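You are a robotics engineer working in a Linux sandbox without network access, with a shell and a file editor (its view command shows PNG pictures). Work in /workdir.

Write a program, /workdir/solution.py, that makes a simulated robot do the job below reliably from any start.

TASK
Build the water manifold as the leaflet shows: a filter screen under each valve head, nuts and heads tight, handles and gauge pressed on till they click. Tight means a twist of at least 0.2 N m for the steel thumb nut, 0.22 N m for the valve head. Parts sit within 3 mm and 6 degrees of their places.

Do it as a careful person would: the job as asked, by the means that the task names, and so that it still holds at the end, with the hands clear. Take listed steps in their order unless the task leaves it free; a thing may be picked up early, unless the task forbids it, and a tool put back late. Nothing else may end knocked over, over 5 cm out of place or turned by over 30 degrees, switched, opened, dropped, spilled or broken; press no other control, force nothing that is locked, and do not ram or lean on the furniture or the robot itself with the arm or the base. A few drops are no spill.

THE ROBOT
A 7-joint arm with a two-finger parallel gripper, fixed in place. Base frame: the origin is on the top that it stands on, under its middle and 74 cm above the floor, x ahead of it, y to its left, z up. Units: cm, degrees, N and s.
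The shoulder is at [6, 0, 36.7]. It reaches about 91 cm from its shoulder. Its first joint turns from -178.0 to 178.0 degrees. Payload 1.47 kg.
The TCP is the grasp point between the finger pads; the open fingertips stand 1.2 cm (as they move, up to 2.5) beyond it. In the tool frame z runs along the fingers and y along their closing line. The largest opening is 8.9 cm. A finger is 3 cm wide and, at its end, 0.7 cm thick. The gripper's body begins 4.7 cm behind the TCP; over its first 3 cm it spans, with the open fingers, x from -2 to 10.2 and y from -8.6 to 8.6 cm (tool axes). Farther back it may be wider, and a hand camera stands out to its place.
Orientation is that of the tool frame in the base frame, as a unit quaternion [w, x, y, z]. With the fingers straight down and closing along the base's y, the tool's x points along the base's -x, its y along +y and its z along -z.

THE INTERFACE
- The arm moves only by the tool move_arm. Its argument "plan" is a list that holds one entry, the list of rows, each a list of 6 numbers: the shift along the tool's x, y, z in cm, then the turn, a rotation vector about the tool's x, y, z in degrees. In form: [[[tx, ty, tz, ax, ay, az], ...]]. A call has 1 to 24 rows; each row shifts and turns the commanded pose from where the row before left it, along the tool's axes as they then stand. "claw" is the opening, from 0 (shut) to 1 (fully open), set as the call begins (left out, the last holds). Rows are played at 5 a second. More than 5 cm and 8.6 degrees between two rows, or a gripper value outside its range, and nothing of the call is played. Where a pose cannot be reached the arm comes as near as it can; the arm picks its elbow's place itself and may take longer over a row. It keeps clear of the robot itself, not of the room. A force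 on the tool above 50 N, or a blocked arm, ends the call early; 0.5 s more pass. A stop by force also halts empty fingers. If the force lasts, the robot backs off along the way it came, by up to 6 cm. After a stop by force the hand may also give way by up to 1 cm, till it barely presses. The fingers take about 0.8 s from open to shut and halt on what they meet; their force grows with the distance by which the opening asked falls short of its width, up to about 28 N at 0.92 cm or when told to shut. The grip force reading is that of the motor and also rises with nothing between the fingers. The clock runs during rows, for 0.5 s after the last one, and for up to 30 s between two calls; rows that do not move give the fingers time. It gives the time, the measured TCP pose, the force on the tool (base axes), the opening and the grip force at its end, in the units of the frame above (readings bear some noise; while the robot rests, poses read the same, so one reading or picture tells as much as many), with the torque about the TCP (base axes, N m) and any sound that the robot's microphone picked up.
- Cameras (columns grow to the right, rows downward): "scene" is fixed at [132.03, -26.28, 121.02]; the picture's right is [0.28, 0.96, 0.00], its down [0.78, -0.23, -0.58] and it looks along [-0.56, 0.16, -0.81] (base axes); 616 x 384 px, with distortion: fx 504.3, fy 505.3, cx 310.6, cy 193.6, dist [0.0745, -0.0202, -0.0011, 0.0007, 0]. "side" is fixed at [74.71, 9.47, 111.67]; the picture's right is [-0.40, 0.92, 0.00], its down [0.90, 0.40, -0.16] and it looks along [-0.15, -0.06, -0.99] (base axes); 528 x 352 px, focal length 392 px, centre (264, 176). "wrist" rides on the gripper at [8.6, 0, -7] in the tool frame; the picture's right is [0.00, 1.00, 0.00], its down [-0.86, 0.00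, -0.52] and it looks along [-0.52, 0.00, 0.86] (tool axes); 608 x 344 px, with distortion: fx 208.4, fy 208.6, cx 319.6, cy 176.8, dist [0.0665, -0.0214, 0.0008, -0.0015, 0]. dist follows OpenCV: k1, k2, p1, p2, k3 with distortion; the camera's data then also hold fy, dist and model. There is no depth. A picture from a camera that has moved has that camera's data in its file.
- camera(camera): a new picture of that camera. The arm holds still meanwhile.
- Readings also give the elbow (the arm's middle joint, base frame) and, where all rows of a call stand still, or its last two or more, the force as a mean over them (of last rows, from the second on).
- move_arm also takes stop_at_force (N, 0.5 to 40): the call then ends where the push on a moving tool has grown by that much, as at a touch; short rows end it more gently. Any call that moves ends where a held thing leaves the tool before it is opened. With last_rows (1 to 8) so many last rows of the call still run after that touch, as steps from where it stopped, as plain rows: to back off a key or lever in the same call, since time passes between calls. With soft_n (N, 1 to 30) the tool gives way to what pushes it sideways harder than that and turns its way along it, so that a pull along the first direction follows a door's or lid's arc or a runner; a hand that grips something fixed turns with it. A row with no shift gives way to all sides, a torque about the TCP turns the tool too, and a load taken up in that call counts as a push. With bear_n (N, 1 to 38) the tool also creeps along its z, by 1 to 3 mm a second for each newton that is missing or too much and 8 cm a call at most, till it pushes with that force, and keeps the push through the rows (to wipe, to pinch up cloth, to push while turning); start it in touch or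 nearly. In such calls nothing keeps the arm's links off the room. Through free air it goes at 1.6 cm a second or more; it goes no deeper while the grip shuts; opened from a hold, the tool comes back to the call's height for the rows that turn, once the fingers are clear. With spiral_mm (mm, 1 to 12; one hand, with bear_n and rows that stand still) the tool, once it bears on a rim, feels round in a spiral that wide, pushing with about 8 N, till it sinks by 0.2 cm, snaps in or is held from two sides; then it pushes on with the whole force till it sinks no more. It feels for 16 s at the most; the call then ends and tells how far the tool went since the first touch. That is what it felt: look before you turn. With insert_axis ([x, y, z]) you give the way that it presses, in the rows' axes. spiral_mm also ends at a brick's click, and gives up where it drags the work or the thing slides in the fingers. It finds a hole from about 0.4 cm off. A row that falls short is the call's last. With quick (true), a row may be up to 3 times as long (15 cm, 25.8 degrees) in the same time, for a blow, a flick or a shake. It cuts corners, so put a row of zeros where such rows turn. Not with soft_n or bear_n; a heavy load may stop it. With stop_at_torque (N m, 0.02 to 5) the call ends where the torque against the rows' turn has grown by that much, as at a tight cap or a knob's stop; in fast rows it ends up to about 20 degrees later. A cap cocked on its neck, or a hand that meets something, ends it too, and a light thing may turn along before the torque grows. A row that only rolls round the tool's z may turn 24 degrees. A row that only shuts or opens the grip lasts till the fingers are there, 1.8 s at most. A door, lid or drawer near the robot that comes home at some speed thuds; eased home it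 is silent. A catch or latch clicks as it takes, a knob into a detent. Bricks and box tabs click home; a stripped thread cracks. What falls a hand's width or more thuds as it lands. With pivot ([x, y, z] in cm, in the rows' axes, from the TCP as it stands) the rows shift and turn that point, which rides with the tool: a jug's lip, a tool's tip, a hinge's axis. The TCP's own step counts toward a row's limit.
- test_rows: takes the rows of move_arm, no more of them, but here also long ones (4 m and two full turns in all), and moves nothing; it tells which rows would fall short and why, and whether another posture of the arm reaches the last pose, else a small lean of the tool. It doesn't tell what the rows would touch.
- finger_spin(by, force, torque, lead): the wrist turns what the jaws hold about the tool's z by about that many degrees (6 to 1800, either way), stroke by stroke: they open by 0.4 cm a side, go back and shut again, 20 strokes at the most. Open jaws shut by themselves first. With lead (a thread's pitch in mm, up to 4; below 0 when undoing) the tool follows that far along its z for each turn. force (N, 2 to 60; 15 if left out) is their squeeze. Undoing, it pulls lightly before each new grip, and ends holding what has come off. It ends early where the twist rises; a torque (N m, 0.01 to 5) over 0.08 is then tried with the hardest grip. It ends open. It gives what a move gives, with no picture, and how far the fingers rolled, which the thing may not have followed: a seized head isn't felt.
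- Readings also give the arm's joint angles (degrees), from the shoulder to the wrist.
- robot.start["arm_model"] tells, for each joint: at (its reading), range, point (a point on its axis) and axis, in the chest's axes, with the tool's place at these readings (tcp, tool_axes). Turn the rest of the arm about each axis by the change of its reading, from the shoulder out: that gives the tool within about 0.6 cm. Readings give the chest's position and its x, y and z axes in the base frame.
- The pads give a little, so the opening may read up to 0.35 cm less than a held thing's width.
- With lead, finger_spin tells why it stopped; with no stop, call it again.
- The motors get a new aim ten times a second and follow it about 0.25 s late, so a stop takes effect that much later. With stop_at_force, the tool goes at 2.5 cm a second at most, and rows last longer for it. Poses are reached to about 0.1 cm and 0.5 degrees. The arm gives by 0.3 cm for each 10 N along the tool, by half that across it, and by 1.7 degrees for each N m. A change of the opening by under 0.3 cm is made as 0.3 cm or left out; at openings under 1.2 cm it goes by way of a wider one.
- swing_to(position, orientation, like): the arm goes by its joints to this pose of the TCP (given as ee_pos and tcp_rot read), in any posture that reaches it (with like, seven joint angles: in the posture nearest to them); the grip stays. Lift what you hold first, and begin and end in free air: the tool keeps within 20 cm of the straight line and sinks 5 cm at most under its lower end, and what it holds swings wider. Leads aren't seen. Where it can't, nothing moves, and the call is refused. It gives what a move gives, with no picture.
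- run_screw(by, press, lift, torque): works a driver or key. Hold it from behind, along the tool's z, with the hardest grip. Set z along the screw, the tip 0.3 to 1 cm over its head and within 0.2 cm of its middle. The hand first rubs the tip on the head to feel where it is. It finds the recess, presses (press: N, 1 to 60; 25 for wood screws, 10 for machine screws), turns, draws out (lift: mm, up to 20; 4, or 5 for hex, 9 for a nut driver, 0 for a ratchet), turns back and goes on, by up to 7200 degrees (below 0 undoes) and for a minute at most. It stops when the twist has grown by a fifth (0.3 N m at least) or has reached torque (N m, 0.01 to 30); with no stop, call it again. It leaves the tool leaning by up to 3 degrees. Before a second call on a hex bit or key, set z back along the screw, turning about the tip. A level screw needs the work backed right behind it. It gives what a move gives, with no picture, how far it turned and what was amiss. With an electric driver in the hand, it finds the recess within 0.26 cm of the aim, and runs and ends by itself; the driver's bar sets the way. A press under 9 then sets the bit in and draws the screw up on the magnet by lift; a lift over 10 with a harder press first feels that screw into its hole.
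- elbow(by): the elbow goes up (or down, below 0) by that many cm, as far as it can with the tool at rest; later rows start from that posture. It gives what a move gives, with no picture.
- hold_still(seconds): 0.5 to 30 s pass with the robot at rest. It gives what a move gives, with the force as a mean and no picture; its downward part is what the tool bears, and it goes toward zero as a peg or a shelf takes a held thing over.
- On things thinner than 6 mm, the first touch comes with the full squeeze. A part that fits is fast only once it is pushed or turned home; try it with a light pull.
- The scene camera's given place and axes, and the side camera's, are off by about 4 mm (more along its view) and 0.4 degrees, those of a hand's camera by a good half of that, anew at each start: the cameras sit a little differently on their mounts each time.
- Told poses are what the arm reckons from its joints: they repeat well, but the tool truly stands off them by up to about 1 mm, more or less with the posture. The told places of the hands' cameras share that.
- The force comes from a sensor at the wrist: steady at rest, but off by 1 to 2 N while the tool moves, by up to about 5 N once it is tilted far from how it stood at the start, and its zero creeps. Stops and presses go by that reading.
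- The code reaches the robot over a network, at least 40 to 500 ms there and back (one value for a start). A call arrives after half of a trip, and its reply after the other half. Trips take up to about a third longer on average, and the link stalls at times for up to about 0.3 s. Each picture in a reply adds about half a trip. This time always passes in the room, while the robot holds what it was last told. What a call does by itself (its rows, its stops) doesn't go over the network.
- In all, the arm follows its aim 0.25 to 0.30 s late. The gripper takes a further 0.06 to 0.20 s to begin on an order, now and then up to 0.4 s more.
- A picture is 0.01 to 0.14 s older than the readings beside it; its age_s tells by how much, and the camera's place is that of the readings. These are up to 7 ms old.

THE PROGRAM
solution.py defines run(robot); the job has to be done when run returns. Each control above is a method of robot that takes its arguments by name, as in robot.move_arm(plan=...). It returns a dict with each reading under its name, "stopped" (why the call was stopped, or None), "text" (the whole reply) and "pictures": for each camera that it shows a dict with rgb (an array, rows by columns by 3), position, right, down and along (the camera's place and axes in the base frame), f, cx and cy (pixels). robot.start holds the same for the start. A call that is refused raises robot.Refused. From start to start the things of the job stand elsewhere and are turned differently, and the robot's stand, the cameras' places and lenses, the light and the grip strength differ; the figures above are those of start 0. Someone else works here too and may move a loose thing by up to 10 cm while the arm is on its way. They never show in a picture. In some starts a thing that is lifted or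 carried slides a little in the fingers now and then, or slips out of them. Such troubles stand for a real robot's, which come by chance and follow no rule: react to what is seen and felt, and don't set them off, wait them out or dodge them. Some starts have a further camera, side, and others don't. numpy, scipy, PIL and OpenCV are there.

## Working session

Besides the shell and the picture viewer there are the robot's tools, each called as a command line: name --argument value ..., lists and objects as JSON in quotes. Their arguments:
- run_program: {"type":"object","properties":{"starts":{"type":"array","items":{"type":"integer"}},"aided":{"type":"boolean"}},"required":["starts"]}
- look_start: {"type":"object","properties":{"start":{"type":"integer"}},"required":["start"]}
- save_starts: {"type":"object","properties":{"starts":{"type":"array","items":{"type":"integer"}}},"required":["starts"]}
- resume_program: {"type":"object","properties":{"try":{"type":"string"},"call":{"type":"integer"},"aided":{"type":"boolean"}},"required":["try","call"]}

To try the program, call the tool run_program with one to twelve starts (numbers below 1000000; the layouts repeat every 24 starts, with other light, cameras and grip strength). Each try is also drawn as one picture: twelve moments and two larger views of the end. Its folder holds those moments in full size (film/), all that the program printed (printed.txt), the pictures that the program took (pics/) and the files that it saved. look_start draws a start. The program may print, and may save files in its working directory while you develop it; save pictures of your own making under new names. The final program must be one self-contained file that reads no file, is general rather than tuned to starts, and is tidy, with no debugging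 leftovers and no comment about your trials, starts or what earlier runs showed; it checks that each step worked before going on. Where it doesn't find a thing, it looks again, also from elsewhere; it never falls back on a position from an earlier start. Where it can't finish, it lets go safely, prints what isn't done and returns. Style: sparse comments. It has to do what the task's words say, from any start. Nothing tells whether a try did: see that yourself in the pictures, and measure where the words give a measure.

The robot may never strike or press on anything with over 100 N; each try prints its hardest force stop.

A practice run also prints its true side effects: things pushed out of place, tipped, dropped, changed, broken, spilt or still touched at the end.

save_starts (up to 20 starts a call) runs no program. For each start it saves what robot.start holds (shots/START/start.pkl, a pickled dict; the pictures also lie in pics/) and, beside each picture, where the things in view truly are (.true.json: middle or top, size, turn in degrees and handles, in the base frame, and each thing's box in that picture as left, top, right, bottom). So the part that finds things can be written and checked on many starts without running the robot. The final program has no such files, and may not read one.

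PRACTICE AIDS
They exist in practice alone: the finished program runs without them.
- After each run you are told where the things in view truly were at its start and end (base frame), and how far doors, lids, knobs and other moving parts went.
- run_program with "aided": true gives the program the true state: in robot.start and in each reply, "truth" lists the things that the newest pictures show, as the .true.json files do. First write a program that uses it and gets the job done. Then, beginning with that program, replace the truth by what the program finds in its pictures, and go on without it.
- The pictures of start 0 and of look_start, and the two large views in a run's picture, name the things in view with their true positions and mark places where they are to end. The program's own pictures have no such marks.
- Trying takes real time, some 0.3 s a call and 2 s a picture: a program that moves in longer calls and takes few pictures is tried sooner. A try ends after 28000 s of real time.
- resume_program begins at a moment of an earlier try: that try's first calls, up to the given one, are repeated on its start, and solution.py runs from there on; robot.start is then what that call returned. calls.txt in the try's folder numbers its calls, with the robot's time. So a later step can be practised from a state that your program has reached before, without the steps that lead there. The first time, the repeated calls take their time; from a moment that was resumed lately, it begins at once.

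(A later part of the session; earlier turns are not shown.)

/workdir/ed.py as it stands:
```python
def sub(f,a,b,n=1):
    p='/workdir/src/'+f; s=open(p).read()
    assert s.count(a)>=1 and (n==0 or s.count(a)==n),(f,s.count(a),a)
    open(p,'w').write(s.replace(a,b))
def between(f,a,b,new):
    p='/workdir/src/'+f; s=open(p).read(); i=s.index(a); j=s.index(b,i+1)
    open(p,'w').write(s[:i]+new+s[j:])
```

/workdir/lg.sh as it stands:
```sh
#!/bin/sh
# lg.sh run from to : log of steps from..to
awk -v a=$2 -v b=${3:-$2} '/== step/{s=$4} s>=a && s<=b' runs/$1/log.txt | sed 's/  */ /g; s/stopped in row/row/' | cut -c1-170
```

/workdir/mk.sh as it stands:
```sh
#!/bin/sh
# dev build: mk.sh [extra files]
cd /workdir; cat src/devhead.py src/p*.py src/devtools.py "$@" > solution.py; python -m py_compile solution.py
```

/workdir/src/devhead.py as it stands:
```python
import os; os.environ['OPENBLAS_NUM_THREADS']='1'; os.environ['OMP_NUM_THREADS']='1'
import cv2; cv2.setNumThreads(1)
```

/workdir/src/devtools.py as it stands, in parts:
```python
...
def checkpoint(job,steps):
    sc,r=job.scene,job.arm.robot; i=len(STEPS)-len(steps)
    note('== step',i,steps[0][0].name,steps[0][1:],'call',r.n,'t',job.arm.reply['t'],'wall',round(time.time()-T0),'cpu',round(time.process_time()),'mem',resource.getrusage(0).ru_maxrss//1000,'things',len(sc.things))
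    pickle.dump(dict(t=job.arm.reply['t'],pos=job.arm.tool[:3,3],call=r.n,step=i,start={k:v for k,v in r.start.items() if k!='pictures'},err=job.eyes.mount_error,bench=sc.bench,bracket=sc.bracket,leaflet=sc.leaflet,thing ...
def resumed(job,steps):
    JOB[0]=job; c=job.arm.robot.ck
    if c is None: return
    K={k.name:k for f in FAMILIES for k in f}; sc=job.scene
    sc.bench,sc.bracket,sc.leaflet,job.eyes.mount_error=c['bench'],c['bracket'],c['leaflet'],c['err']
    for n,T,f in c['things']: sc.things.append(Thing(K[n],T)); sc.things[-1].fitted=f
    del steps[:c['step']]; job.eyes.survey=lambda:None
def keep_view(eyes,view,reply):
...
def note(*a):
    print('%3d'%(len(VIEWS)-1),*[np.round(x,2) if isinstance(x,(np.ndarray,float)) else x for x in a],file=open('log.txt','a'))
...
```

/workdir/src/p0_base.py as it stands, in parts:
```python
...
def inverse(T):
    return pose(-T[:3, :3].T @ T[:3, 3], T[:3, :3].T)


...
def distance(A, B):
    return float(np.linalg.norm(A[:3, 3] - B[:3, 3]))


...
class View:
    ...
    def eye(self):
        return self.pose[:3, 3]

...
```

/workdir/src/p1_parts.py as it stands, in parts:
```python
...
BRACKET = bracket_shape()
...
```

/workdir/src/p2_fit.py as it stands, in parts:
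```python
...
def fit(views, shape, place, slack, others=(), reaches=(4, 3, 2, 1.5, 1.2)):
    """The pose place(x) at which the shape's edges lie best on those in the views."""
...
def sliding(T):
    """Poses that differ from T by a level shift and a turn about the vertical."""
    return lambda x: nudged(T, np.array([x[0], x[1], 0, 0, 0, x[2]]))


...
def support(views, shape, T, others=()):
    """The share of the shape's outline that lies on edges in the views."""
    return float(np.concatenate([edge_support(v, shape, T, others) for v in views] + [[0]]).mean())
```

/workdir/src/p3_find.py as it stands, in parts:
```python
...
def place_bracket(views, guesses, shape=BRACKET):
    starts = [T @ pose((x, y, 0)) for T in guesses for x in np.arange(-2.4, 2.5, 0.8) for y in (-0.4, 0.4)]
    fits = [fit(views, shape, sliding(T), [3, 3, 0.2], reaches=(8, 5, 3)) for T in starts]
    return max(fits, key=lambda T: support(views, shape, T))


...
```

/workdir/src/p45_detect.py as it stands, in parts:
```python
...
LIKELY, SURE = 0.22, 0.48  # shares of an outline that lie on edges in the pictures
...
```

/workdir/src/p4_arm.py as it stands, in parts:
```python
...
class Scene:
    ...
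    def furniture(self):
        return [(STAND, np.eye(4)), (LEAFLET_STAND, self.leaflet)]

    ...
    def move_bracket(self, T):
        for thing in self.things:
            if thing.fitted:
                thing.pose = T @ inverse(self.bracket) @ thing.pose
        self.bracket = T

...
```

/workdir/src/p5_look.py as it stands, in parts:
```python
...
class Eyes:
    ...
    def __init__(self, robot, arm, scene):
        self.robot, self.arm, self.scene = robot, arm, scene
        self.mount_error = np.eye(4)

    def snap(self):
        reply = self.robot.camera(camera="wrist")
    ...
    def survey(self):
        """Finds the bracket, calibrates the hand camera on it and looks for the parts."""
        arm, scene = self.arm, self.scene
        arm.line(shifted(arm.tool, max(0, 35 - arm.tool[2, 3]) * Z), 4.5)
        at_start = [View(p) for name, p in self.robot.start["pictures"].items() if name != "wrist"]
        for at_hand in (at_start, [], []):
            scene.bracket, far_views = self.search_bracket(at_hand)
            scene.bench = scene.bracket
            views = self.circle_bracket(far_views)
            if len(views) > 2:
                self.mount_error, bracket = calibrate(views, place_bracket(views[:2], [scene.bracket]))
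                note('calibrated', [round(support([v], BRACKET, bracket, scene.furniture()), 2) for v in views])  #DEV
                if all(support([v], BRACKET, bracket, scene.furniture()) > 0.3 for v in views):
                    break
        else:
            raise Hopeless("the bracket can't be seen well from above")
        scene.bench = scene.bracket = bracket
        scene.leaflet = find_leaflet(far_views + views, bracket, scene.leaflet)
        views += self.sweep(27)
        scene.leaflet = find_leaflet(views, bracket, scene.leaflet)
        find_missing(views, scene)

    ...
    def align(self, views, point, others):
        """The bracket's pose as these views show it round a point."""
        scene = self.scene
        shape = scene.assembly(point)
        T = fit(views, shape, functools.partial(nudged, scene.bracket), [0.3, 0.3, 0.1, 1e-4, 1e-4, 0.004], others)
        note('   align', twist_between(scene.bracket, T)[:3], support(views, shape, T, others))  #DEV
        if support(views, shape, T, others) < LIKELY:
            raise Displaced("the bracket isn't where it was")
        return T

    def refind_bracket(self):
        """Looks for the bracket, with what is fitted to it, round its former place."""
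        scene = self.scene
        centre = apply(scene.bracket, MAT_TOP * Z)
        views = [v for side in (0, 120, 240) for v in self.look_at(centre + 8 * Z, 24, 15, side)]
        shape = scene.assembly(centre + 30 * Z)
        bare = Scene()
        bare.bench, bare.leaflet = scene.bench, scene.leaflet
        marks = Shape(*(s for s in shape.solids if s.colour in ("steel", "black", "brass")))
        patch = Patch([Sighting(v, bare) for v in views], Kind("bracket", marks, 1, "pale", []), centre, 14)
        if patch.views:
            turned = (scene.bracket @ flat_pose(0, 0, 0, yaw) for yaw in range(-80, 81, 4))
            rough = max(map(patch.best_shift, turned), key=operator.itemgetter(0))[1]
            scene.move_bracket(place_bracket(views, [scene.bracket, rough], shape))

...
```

```bash
cd /workdir && for f in runs/02[34]*/log.txt; do echo $(echo $f | cut -d/ -f2) $(grep calibrated $f) $(grep align $f | awk '{print $NF}' | sort -n | head -1); done; ./lg.sh 024_start20 11 12 | grep -v -E "align|confirm|spin|bear|pulled|turned" | cut -c1-140 | head -48;  ./lg.sh 024_start1 11 | grep -v -E "align|confirm|spin|bear|pulled|turned" | cut -c1-140 | head -16
```

```text
023_start12 3 calibrated [0.67, 0.66, 0.66, 0.64] 0.48
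023_start16 3 calibrated [0.68, 0.66, 0.66, 0.62] 0.51
023_start18 3 calibrated [0.52, 0.48, 0.57, 0.53] 0.37
024_start1 3 calibrated [0.66, 0.68, 0.7, 0.69] 0.55
024_start13 3 calibrated [0.51, 0.5, 0.53, 0.48] 0.37
024_start17 3 calibrated [0.71, 0.68, 0.68, 0.67] 0.55
024_start19 3 calibrated [0.68, 0.65, 0.66, 0.61] 0.52
024_start20 3 calibrated [0.66, 0.62, 0.64, 0.6] 0.5
024_start4 3 calibrated [0.66, 0.65, 0.67, 0.64] 0.23
024_start5 3 calibrated [0.57, 0.55, 0.54, 0.52] 0.4
024_start7 3 calibrated [0.69, 0.65, 0.67, 0.66] 0.53
 89 == step 11 valve head (-5.5, 4.4) call 291 t 983.1 wall 1543 cpu 91 mem 212 things 20
 91 inspect valve head 2 0.65 0.48 valve head e head [-0.02 -0.02 0.01] tilt 76/75
 91 plan 10.58 0.0 tilt 45.22 open 6.0 at [ 25.69 -18.51 2.09] 75.22
 92 recheck [-0.03 0.02 0. ] 0.49 e head [ 0.01 -0.03 0.01] tilt 76/75
 92 lower -0.01 [ 0.02 -0.03] t 1001.4 B [ 25.71 -18.32 3.62] F [-0.2, 0.7, 0.2] gap 5.96 
 92 shut t 1003.1 B [ 25.69 -18.31 3.59] F [-0.5, 0.8, 0.2] gap 3.6 
 92 TROUBLE the valve head slipped out of the fingers t 1004.9 B [ 25.7 -18.29 8.66] F [-0.3, 0.6, 0.1] gap 1.64 row 5: the held thing left 
 94 inspect valve head 2 0.85 0.55 valve head e head [0.04 0.04 0.01] tilt 108/108
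 94 plan 14.47 90.0 tilt 14.67 open 6.0 at [ 36.34 -20.18 1.39] 107.88
 95 recheck [-0. 0.01 0. ] 0.42 e head [0.04 0.03 0.01] tilt 108/108
 95 lower 0.04 [0.01 0.02] t 1022.4 B [ 37.31 -20.2 3.5 ] F [0.0, 0.5, 0.8] gap 6.01 
 95 shut t 1024.4 B [ 37.3 -20.18 3.5 ] F [-0.2, -0.2, 1.5] gap 3.44 
 95 lifted t 1026.3 B [ 37.24 -20.25 8.52] F [0.0, 0.6, -0.5] gap 3.12 
 96 hold True slip [-0.04 0.24] 0.9 sup 0.23 0.12 px 2.08 true e head [-0.1 0.03 0.34] tilt 107/108
 96 carried t 1029.2 B [23.3 -4.14 9.88] F [0.2, 0.6, -0.7] gap 3.12 
 97 hold False slip [-0.08 0.07] -0.86 sup 0.35 0.03 px 0.39 true e head [-0.02 0.07 0.1 ] tilt 91/90
 97 lower 0.33 [ 0.01 -0.03] t 1033.2 B [23.26 -4.09 5.18] F [-0.3, 0.4, 0.3] gap 3.12 row 8: touch
 97 lower 0.33 [ 0. -0.04] t 1034.9 B [23.26 -4.08 5.18] F [0.1, 0.4, 0.9] gap 3.12 row 4: touch
 97 released t 1036.6 B [23.35 -4.13 5.19] F [0.1, 0.6, 0.5] gap 4.96 
 99 inspect valve head 2 0.91 0.55 valve head e head [ 0.06 0.04 -0.02] tilt 108/110
 99 plan 14.26 12.0 tilt 34.99 open 6.0 at [23.75 -6.04 2.62] 109.99
100 recheck [0.06 0.01 0. ] 0.44 e head [ 0.01 0.04 -0.02] tilt 108/110
100 lower 0.1 [0.01 0. ] t 1054.4 B [23.66 -6.52 4.49] F [0.1, 0.5, 1.1] gap 5.96 
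100 shut t 1056.2 B [23.67 -6.53 4.49] F [-0.4, 0.0, 4.0] gap 3.6 
100 lifted t 1058.1 B [23.62 -6.49 9.45] F [0.3, 0.6, -0.2] gap 3.6 
101 hold False slip [ 0.01 -0.02] 0.88 sup 0.46 0.03 px 0.35 true e head [-0.01 0.01 -0.02] tilt 108/110
101 carried t 1063.5 B [ 31.96 -11.34 9.1 ] F [0.0, 0.3, -0.1] gap 3.6 
102 hold False slip [0.01 0.03] 1.89 sup 0.42 0.11 px 0.71 true e head [-0.03 0. 0.01] tilt 10/12
102 lower -0.02 [-0.06 0.01] t 1068.1 B [ 31.97 -11.24 4.07] F [0.0, 0.4, 1.3] gap 3.6 row 11: touch
102 released t 1069.9 B [ 31.97 -11.24 4.07] F [0.2, 0.5, 1.1] gap 5.04 
104 inspect valve head 2 0.52 0.5 valve head e head [0. 0.03 0.1 ] tilt 0/0
104 plan 0.96 final tilt 0.0 open 6.0 at [ 30.88 -10.24 3.67] 0.0
105 recheck [-0.03 0.04 0. ] 0.48 e head [ 0.03 -0. 0.03] tilt 0/0
105 lower 0.06 [-0.04 0.06] t 1087.2 B [ 31. -10.25 4.32] F [0.4, 0.5, 0.9] gap 6.01 
105 shut t 1089.1 B [ 30.98 -10.25 4.31] F [0.5, 0.2, 1.1] gap 3.12 
105 lifted t 1090.9 B [ 30.94 -10.27 9.23] F [0.5, 0.6, -0.2] gap 3.12 
106 hold False slip [ 0.06 -0.06] -0.43 sup 0.46 0.01 px 0.22 true e head [ 0.01 0.03 -0.01] tilt 0/0
106 carried t 1094.8 B [-5.55 4.43 14.5 ] F [0.4, 0.5, -0.3] gap 3.12 
107 hold False slip [ 0.04 -0.04] -0.19 sup 0.43 0.01 px 0.18 true e head [-0.01 0.04 -0.04] tilt 0/0
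107 lower 0.14 [0.05 0.03] t 1099.5 B [-5.6 4.25 9.7 ] F [1.0, -0.1, -1.4] gap 3.12 row 11: touch
107 released t 1111.3 B [-5.49 4.3 9.6 ] F [0.4, 0.5, 0.9] gap 4.96 
108 lower -0.01 [-0.02 0.05] t 1121.4 B [-5.66 4.28 9.6 ] F [0.4, 0.3, 0.9] gap 4.96 
109 == step 12 valve head (5.5, -4.4) call 358 t 1202.7 wall 1891 cpu 102 mem 212 things 20
111 inspect valve head 2 0.86 0.53 valve head e head [0.02 0.05 0.04] tilt 89/90
111 plan 10.98 0.0 tilt 37.5 open 6.0 at [ 24.31 -19.63 1.56] 90.0
112 recheck [-0.06 0.01 0. ] 0.53 e head [0.08 0.05 0.04] tilt 89/90
112 lower 0.4 [0.17 0.11] t 1219.8 B [ 24.5 -19.34 3.42] F [2.4, 1.6, -0.4] gap 5.96 row 9: touch
112 lower 0.46 [0.11 0.07] t 1221.8 B [ 24.51 -19.27 3.48] F [0.2, 1.2, 1.1] gap 5.96 row 6: touch
 93 == step 11 valve head (-5.5, 4.4) call 296 t 972.9 wall 1614 cpu 97 mem 213 things 20
 95 inspect valve head 2 5.92 0.66 valve head e head [-0.02 -0.07 0.03] tilt 126/126
 95 plan 21.82 112.0 tilt 30.53 open 5.2 at [26.14 16.05 1.67] 126.26
 96 recheck [-0.01 -0. 0. ] 0.61 e head [-0.01 -0.07 0.03] tilt 126/126
 96 lower 0.53 [-0.14 -0.05] t 990.8 B [25.41 15.59 4.4 ] F [-0.4, -3.6, 2.3] gap 5.2 row 7: touch
 96 lower 0.54 [-0.1 -0.04] t 992.3 B [25.38 15.56 4.41] F [-1.1, -3.8, 2.7] gap 5.15 row 4: touch
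 96 TROUBLE the fingers don't get round the valve head t 992.3 B [25.38 15.56 4.41] F [-1.1, -3.8, 2.7] gap 5.15 row 4: touch
 98 inspect valve head 2 1.13 0.56 valve head e head [0.08 0. 0.07] tilt 90/90
 98 plan 10.4 12.0 tilt 37.5 open 6.0 at [ 31.78 -14.47 2.73] 90.0
 99 recheck [ 0.02 -0.05 0. ] 0.67 e head [0.06 0.06 0.07] tilt 90/90
 99 lower -0.04 [ 0. -0.06] t 1015.1 B [ 31.73 -14.12 4.31] F [-0.3, -0.4, 0.4] gap 5.95 
 99 shut t 1016.9 B [ 31.75 -14.12 4.32] F [-0.4, -0.5, 0.4] gap 3.6 
 99 lifted t 1018.6 B [ 31.76 -14.1 9.28] F [-0.4, -0.2, -0.7] gap 3.6 
100 hold False slip [0.06 0. ] 1.91 sup 0.7 0.14 px 0.93 true e head [ 0.09 -0.02 0.06] tilt 90/90
100 carried t 1022.4 B [ 25.82 -11.41 9.62] F [-0.5, -0.6, -1.1] gap 3.6 
101 hold False slip [ 0.04 -0.04] 1.99 sup 0.61 0.12 px 0.48 true e head [ 0.03 0.04 -0.06] tilt 12/12
```

```bash
cd /workdir && cat > tmp/e.py <<'E'
from ed import *
f='p5_look.py'
sub(f,'''        if support(views, shape, T, others) < LIKELY:
            raise Displaced''','''        if support(views, shape, T, others) < 0.6 * self.clarity or distance(T, scene.bracket) > 0.4:
            raise Displaced''')
sub(f,'''        self.mount_error = np.eye(4)
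''','''        self.mount_error = np.eye(4)
        self.clarity = 0  # the share of a true outline that this camera shows
''')
between(f,"                note('calibrated'","                    break",'''                shares = [support([v], BRACKET, bracket, scene.furniture()) for v in views]
                note('calibrated', np.array(shares))  #DEV
                if min(shares) > 0.3:
''')
sub(f,'''        scene.bench = scene.bracket = bracket
''','''        self.clarity = np.mean(shares)
        scene.bench = scene.bracket = bracket
''')
sub(f,'''            scene.move_bracket(place_bracket(views, [scene.bracket, rough], shape))''','''            close = place_bracket(views, [scene.bracket, rough], shape)
            scene.move_bracket(fit(views, shape, sliding(close), [0.5, 0.5, 0.05]))
            note('   refound', (inverse(scene.bench) @ scene.bracket)[:3, 3], support(views, shape, scene.bracket))  #DEV''')
sub('devtools.py',"err=job.eyes.mount_error,","err=job.eyes.mount_error,clarity=job.eyes.clarity,")
sub('devtools.py',"    del steps[:c['step']]","    job.eyes.clarity=c.get('clarity',.62)\n    del steps[:c['step']]")
E
PYTHONPATH=. python tmp/e.py; ./mk.sh; ./lg.sh 024_start20 12 13 | grep -E "plan|TROUBLE|lower|step" | cut -c1-140 | head -24;  ./lg.sh 024_start1 13 | grep -v -E "align|confirm|spin|bear|pulled|turned" | cut -c1-140 | head -14
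```

```text
109 == step 12 valve head (5.5, -4.4) call 358 t 1202.7 wall 1891 cpu 102 mem 212 things 20
111 plan 10.98 0.0 tilt 37.5 open 6.0 at [ 24.31 -19.63 1.56] 90.0
112 lower 0.4 [0.17 0.11] t 1219.8 B [ 24.5 -19.34 3.42] F [2.4, 1.6, -0.4] gap 5.96 row 9: touch
112 lower 0.46 [0.11 0.07] t 1221.8 B [ 24.51 -19.27 3.48] F [0.2, 1.2, 1.1] gap 5.96 row 6: touch
112 TROUBLE the fingers don't get round the valve head t 1221.8 B [ 24.51 -19.27 3.48] F [0.2, 1.2, 1.1] gap 5.96 row 6: touch
114 plan 13.97 90.0 tilt 2.51 open 6.0 at [44.76 -6.15 1.4 ] 109.99
115 lower 0.09 [ 0.03 -0.03] t 1238.6 B [44.76 -5.13 3.85] F [0.2, 0.2, 1.0] gap 5.96 
117 lower 0.01 [0.14 0.06] t 1249.1 B [31.85 -8.4 4.65] F [0.1, 0.2, 0.7] gap 3.6 row 10: touch
119 plan 11.99 12.0 tilt 40.66 open 6.0 at [ 31.99 -10.67 2.61] 108.16
120 lower -0.02 [-0.02 0.01] t 1268.0 B [ 32. -11.08 4.43] F [0.4, 0.2, 1.4] gap 6.01 
122 lower -0.0 [-0.01 0.03] t 1282.0 B [ 33.43 -11.27 4.15] F [0.1, 0.0, 1.3] gap 3.6 row 11: touch
124 plan 1.02 final tilt 0.0 open 6.0 at [ 32.41 -10.39 3.67] 0.0
125 lower 0.01 [ 0.02 -0.01] t 1300.7 B [ 32.42 -10.4 4.27] F [0.4, 0.3, 1.0] gap 6.01 
127 lower -0.18 [-0. 0.04] t 1312.5 B [ 5.57 -4.41 9.35] F [0.0, -0.2, 0.9] gap 3.12 row 12: touch
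128 lower 0.01 [-0.04 0.02] t 1333.6 B [ 5.6 -4.32 9.42] F [0.3, 0.3, 0.8] gap 4.96 
129 == step 13 valve head (-5.5, -4.4) call 423 t 1414.8 wall 2198 cpu 111 mem 212 things 20
131 plan 14.24 12.0 tilt 30.0 open 6.0 at [ 24.33 -19.62 1.54] 90.0
132 lower 0.01 [0.07 0.06] t 1433.7 B [ 24.32 -19.73 3.14] F [0.2, 0.3, 1.1] gap 5.96 
134 lower 0.1 [0.09 0.08] t 1445.9 B [ 21.95 -14.49 4.19] F [-0.3, 0.1, 1.5] gap 3.6 row 9: touch
136 plan 0.85 final tilt 0.0 open 6.0 at [ 21.68 -13.61 3.67] 0.0
137 lower 0.05 [ 0.02 -0.02] t 1465.6 B [ 21.69 -13.61 4.31] F [0.2, 0.0, 1.0] gap 6.01 
139 lower 0.03 [0.01 0.05] t 1477.3 B [-5.41 -4.44 9.59] F [0.1, -0.5, 0.1] gap 3.12 row 11: touch
140 lower -0.08 [0.05 0.04] t 1498.5 B [-5.45 -4.5 9.27] F [0.1, 0.1, 1.1] gap 4.96 
120 == step 13 valve head (-5.5, -4.4) call 395 t 1329.9 wall 2180 cpu 112 mem 213 things 20
122 inspect valve head 2 6.17 0.63 valve head e head [ 0.01 -0.01 0.08] tilt 125/126
122 plan 22.81 112.0 tilt 39.4 open 5.2 at [26.13 16.12 1.62] 126.25
123 recheck [0.01 0.01 0. ] 0.65 e head [ 0. -0.02 0.08] tilt 125/126
123 lower 0.22 [-0.05 -0.01] t 1356.4 B [26.41 14.8 3.88] F [-0.1, -1.0, 1.4] gap 5.15 row 10: touch
123 lower 0.21 [-0.03 -0.01] t 1358.2 B [26.39 14.79 3.87] F [0.0, -0.7, 1.2] gap 5.15 row 5: touch
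123 shut t 1361.1 B [26.42 14.77 4.08] F [0.2, -0.7, 0.6] gap 3.47 
123 lifted t 1362.9 B [26.42 14.8 9.08] F [0.3, -0.6, -0.8] gap 3.47 
124 hold False slip [ 0.03 -0.05] 0.65 sup 0.65 0.07 px 0.28 true e head [ 0.07 -0.07 -0.02] tilt 125/126
124 carried t 1368.1 B [ 33.35 -10.83 9.71] F [0.0, -0.4, -0.9] gap 3.47 
125 hold False slip [ 0.06 -0.02] 0.64 sup 0.64 0.05 px 0.56 true e head [ 0.04 -0.04 -0.07] tilt 111/112
125 lower 0.03 [ 0.04 -0.01] t 1372.6 B [ 33.28 -10.89 4.76] F [0.0, -0.7, 0.7] gap 3.47 row 11: touch
125 released t 1374.1 B [ 33.28 -10.89 4.75] F [-0.1, -0.5, 0.7] gap 4.99 
127 inspect valve head 2 1.12 0.58 valve head e head [-0.04 -0.04 -0.05] tilt 108/110
```

resume_program --try "024_start4" --call 273 --aided true

```text
start 4: the program ran to its end; ended at 885 s after 22 calls; force stops 0; side effects: none; picture: runs/025_start4/film.png
truly, at the start (base frame, cm): manifold bracket middle [45.2, 3.2, 4.5], turned 138.0 degrees; hot water bar middle [60.3, -23.7, 3.4], turned 138.0 degrees; cold water bar middle [67.6, -20.3, 3.4], turned 135.0 degrees; clamp bar middle [74.2, -15.4, 1.9], turned -132.0 degrees; clamp bar middle [81.6, -13.7, 1.9], turned -164.0 degrees; filter screen middle [27.7, 26.2, 2.5], turned 135.0 degrees; filter screen middle [31.7, 13.8, 2.5], turned -121.0 degrees; filter screen middle [36.8, 20.4, 2.5], turned -151.0 degrees; filter screen middle [16.9, 24.4, 2.5], turned -55.0 degrees; steel thumb nut middle [65.3, 11.4, 1.2], turned -52.0 degrees; steel thumb nut middle [65.4, -0.8, 2.1], turned -43.0 degrees; valve head middle [29.3, 41.0, 2.8], turned 113.0 degrees; valve head middle [27.2, 2.1, 2.8], turned -73.0 degrees; valve head middle [37.7, -6.7, 2.8], turned 122.0 degrees; valve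 head middle [17.4, 33.2, 2.8], turned 21.0 degrees; red valve handle middle [23.3, 6.4, 2.1], turned 154.0 degrees
truly, at the end (base frame, cm): manifold bracket middle [45.2, 3.2, 4.5], turned 138.0 degrees; hot water bar middle [42.3, 0.0, 4.6], turned 138.0 degrees; cold water bar middle [48.1, 6.5, 4.6], turned 138.0 degrees; clamp bar middle [37.1, 9.7, 6.1], turned -42.0 degrees; clamp bar middle [52.6, -4.0, 6.1], turned -42.0 degrees; filter screen middle [43.7, 9.8, 6.7], turned 103.0 degrees; filter screen middle [37.8, 3.3, 6.7], turned 170.0 degrees; filter screen middle [46.1, -4.1, 6.7], turned -144.0 degrees; filter screen middle [51.8, 2.5, 6.7], turned -33.0 degrees; steel thumb nut middle [52.5, -4.0, 7.7], turned 37.0 degrees; steel thumb nut middle [37.2, 9.7, 7.7], turned -128.0 degrees; valve head middle [29.3, 41.0, 2.8], turned 113.0 degrees; valve head middle [27.1, 2.1, 2.8], turned -73.0 degrees; valve head middle [37.7, -6.7, 2.8], turned 122.0 degrees; valve head middle [17.4, 33.1, 2.8], turned 21.0 degrees; red valve handle middle [23.3, 6.3, 2.1], turned 154.0 degrees
Stopping: the bracket is nowhere to be seen
Not done: hot bar, cold bar, clamp bar, clamp bar, thumb nut, thumb nut, filter screen, filter screen, filter screen, filter screen, valve head, valve head, valve head, valve head, red handle, red handle, blue handle, blue handle, gauge
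```

```bash
cd /workdir && ls && ls src && wc -l src/* && cat mk.sh final.sh
```

```text
__pycache__
col.py
dev.py
dimfit.py
e1.py
e2.py
e3.py
e4.py
e5.py
e6.py
e7.py
e8.py
e9.py
ed.py
exlib.py
explib.py
f1.py
final.sh
geo.py
lg.sh
m1.py
m2.py
m3.py
m4.py
m5.py
mk.sh
pics
recal.py
runs
shots
show.py
solution.py
src
st_hold.py
start0
sv.py
t1.py
t10.py
t11.py
t12.py
t13.py
t14.py
t15.py
t16.py
t17.py
t2.sh
t5.py
t7.py
t8.py
t9.py
t_cal.py
t_det.py
t_find.py
t_gap.py
t_hold.py
t_ik.py
t_mat.py
t_plan.py
tmp
truth.py
up.py
v_all.py
v_det.py
v_heat.py
v_hold.py
devhead.py
devtools.py
p0_base.py
p1_parts.py
p2_fit.py
p3_find.py
p45_detect.py
p4_arm.py
p5_look.py
p6_grasp.py
p7_job.py
     2 src/devhead.py
    47 src/devtools.py
   290 src/p0_base.py
   130 src/p1_parts.py
    99 src/p2_fit.py
   112 src/p3_find.py
   208 src/p45_detect.py
   350 src/p4_arm.py
   308 src/p5_look.py
   215 src/p6_grasp.py
   310 src/p7_job.py
  2071 total
#!/bin/sh
# dev build: mk.sh [extra files]
cd /workdir; cat src/devhead.py src/p*.py src/devtools.py "$@" > solution.py; python -m py_compile solution.py
#!/bin/sh
# final build
cd /workdir; cat src/p*.py | grep -v '#DEV$' > solution.py; python -m py_compile solution.py; awk 'length>120{print FILENAME": "FNR": "length}' solution.py; wc solution.py
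```

```bash
cd /workdir && cat src/devtools.py src/devhead.py
```

```text
import pickle, time, glob, resource
VIEWS=[]; TRUTH=[]; T0=time.time(); JOB=[None]
np.set_printoptions(suppress=True,linewidth=200)
class Counting:
    def __init__(s,robot):
        s.robot,s.n,s.Refused,s.start,s.ck=robot,0,robot.Refused,robot.start,None
        if 'arm_model' not in robot.start:
            r=robot.hold_still(seconds=.5)
            cks=[pickle.load(open(f,'rb')) for f in glob.glob('/workdir/runs/*/ck*.pkl')]
            s.ck=min(cks,key=lambda c:abs(c['t']-r['t'])/100+length(c['pos']-r['ee_pos']))
            s.start={**s.ck['start'],**r}; s.n=s.ck['call']+1
    def __getattr__(s,name):
        def call(**k):
            s.n+=1; r=getattr(s.robot,name)(**k)
            pickle.dump((s.n,name,k,{a:b for a,b in r.items() if a not in('pictures','truth')}),open('trace.pkl','ab'))
            return r
        return call
def checkpoint(job,steps):
    sc,r=job.scene,job.arm.robot; i=len(STEPS)-len(steps)
    note('== step',i,steps[0][0].name,steps[0][1:],'call',r.n,'t',job.arm.reply['t'],'wall',round(time.time()-T0),'cpu',round(time.process_time()),'mem',resource.getrusage(0).ru_maxrss//1000,'things',len(sc.things))
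    pickle.dump(dict(t=job.arm.reply['t'],pos=job.arm.tool[:3,3],call=r.n,step=i,start={k:v for k,v in r.start.items() if k!='pictures'},err=job.eyes.mount_error,clarity=job.eyes.clarity,bench=sc.bench,bracket=sc.bracket,leaflet=sc.leaflet,things=[(t.kind.name,t.pose,t.fitted) for t in sc.things]),open('ck%02d.pkl'%i,'wb'))
def resumed(job,steps):
    JOB[0]=job; c=job.arm.robot.ck
    if c is None: return
    K={k.name:k for f in FAMILIES for k in f}; sc=job.scene
    sc.bench,sc.bracket,sc.leaflet,job.eyes.mount_error=c['bench'],c['bracket'],c['leaflet'],c['err']
    for n,T,f in c['things']: sc.things.append(Thing(K[n],T)); sc.things[-1].fitted=f
    job.eyes.clarity=c.get('clarity',.62)
    del steps[:c['step']]; job.eyes.survey=lambda:None
def keep_view(eyes,view,reply):
    TRUTH[:]=reply.get('truth') or []; sc=eyes.scene; load=eyes.arm.load
    d=dict(truth=reply.get('truth'),png=cv2.imencode('.png',view.rgb)[1],told=view.told,pose=view.pose,tool=view.tool,gap=eyes.arm.opening,joints=eyes.arm.joints,t=eyes.arm.reply['t'],focal=view.focal,centre=view.centre,dist=view.dist,bench=sc.bench,bracket=sc.bracket,leaflet=sc.leaflet,
      things=[(t.kind.name,t.pose,t.fitted) for t in sc.things],load=(sc.things.index(load[0]),load[1]) if load else None)
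    pickle.dump(d,open('w%03d.pkl'%len(VIEWS),'wb')); VIEWS.append(0)
def versus(T,frame=None):
    if not TRUTH: return ''
    t=min(TRUTH,key=lambda t:length(t['centre']-T[:3,3])); d=t['centre']-T[:3,3]
    if length(d)>3: return '?'
    return '%s %s tilt %s/%.0f'%(t['name'][-6:],np.round(d if frame is None else d@frame[:3,:3],2),t['tilt'],angle(T[:3,2],Z))
def note(*a):
    print('%3d'%(len(VIEWS)-1),*[np.round(x,2) if isinstance(x,(np.ndarray,float)) else x for x in a],file=open('log.txt','a'))
def say(tag,arm,*more):
    r=arm.reply; B=arm.scene.bracket
    note('    '+tag,*more,'t',r['t'],'B',apply(inverse(B),r['ee_pos']) if B is not None else '','F',r['force'],'gap',r['finger_gap'],(r['stopped'] or '').split(';')[0].replace('the force on the tool changed by as much as was asked','touch'),*['%s: %s'%(k,r[k]) for k in r if k in('heard','fingers rolled') or 'first touch' in k])
def probe(job,kind,seat): pass
def fault(job,kind,seat): pass
import os; os.environ['OPENBLAS_NUM_THREADS']='1'; os.environ['OMP_NUM_THREADS']='1'
import cv2; cv2.setNumThreads(1)
```

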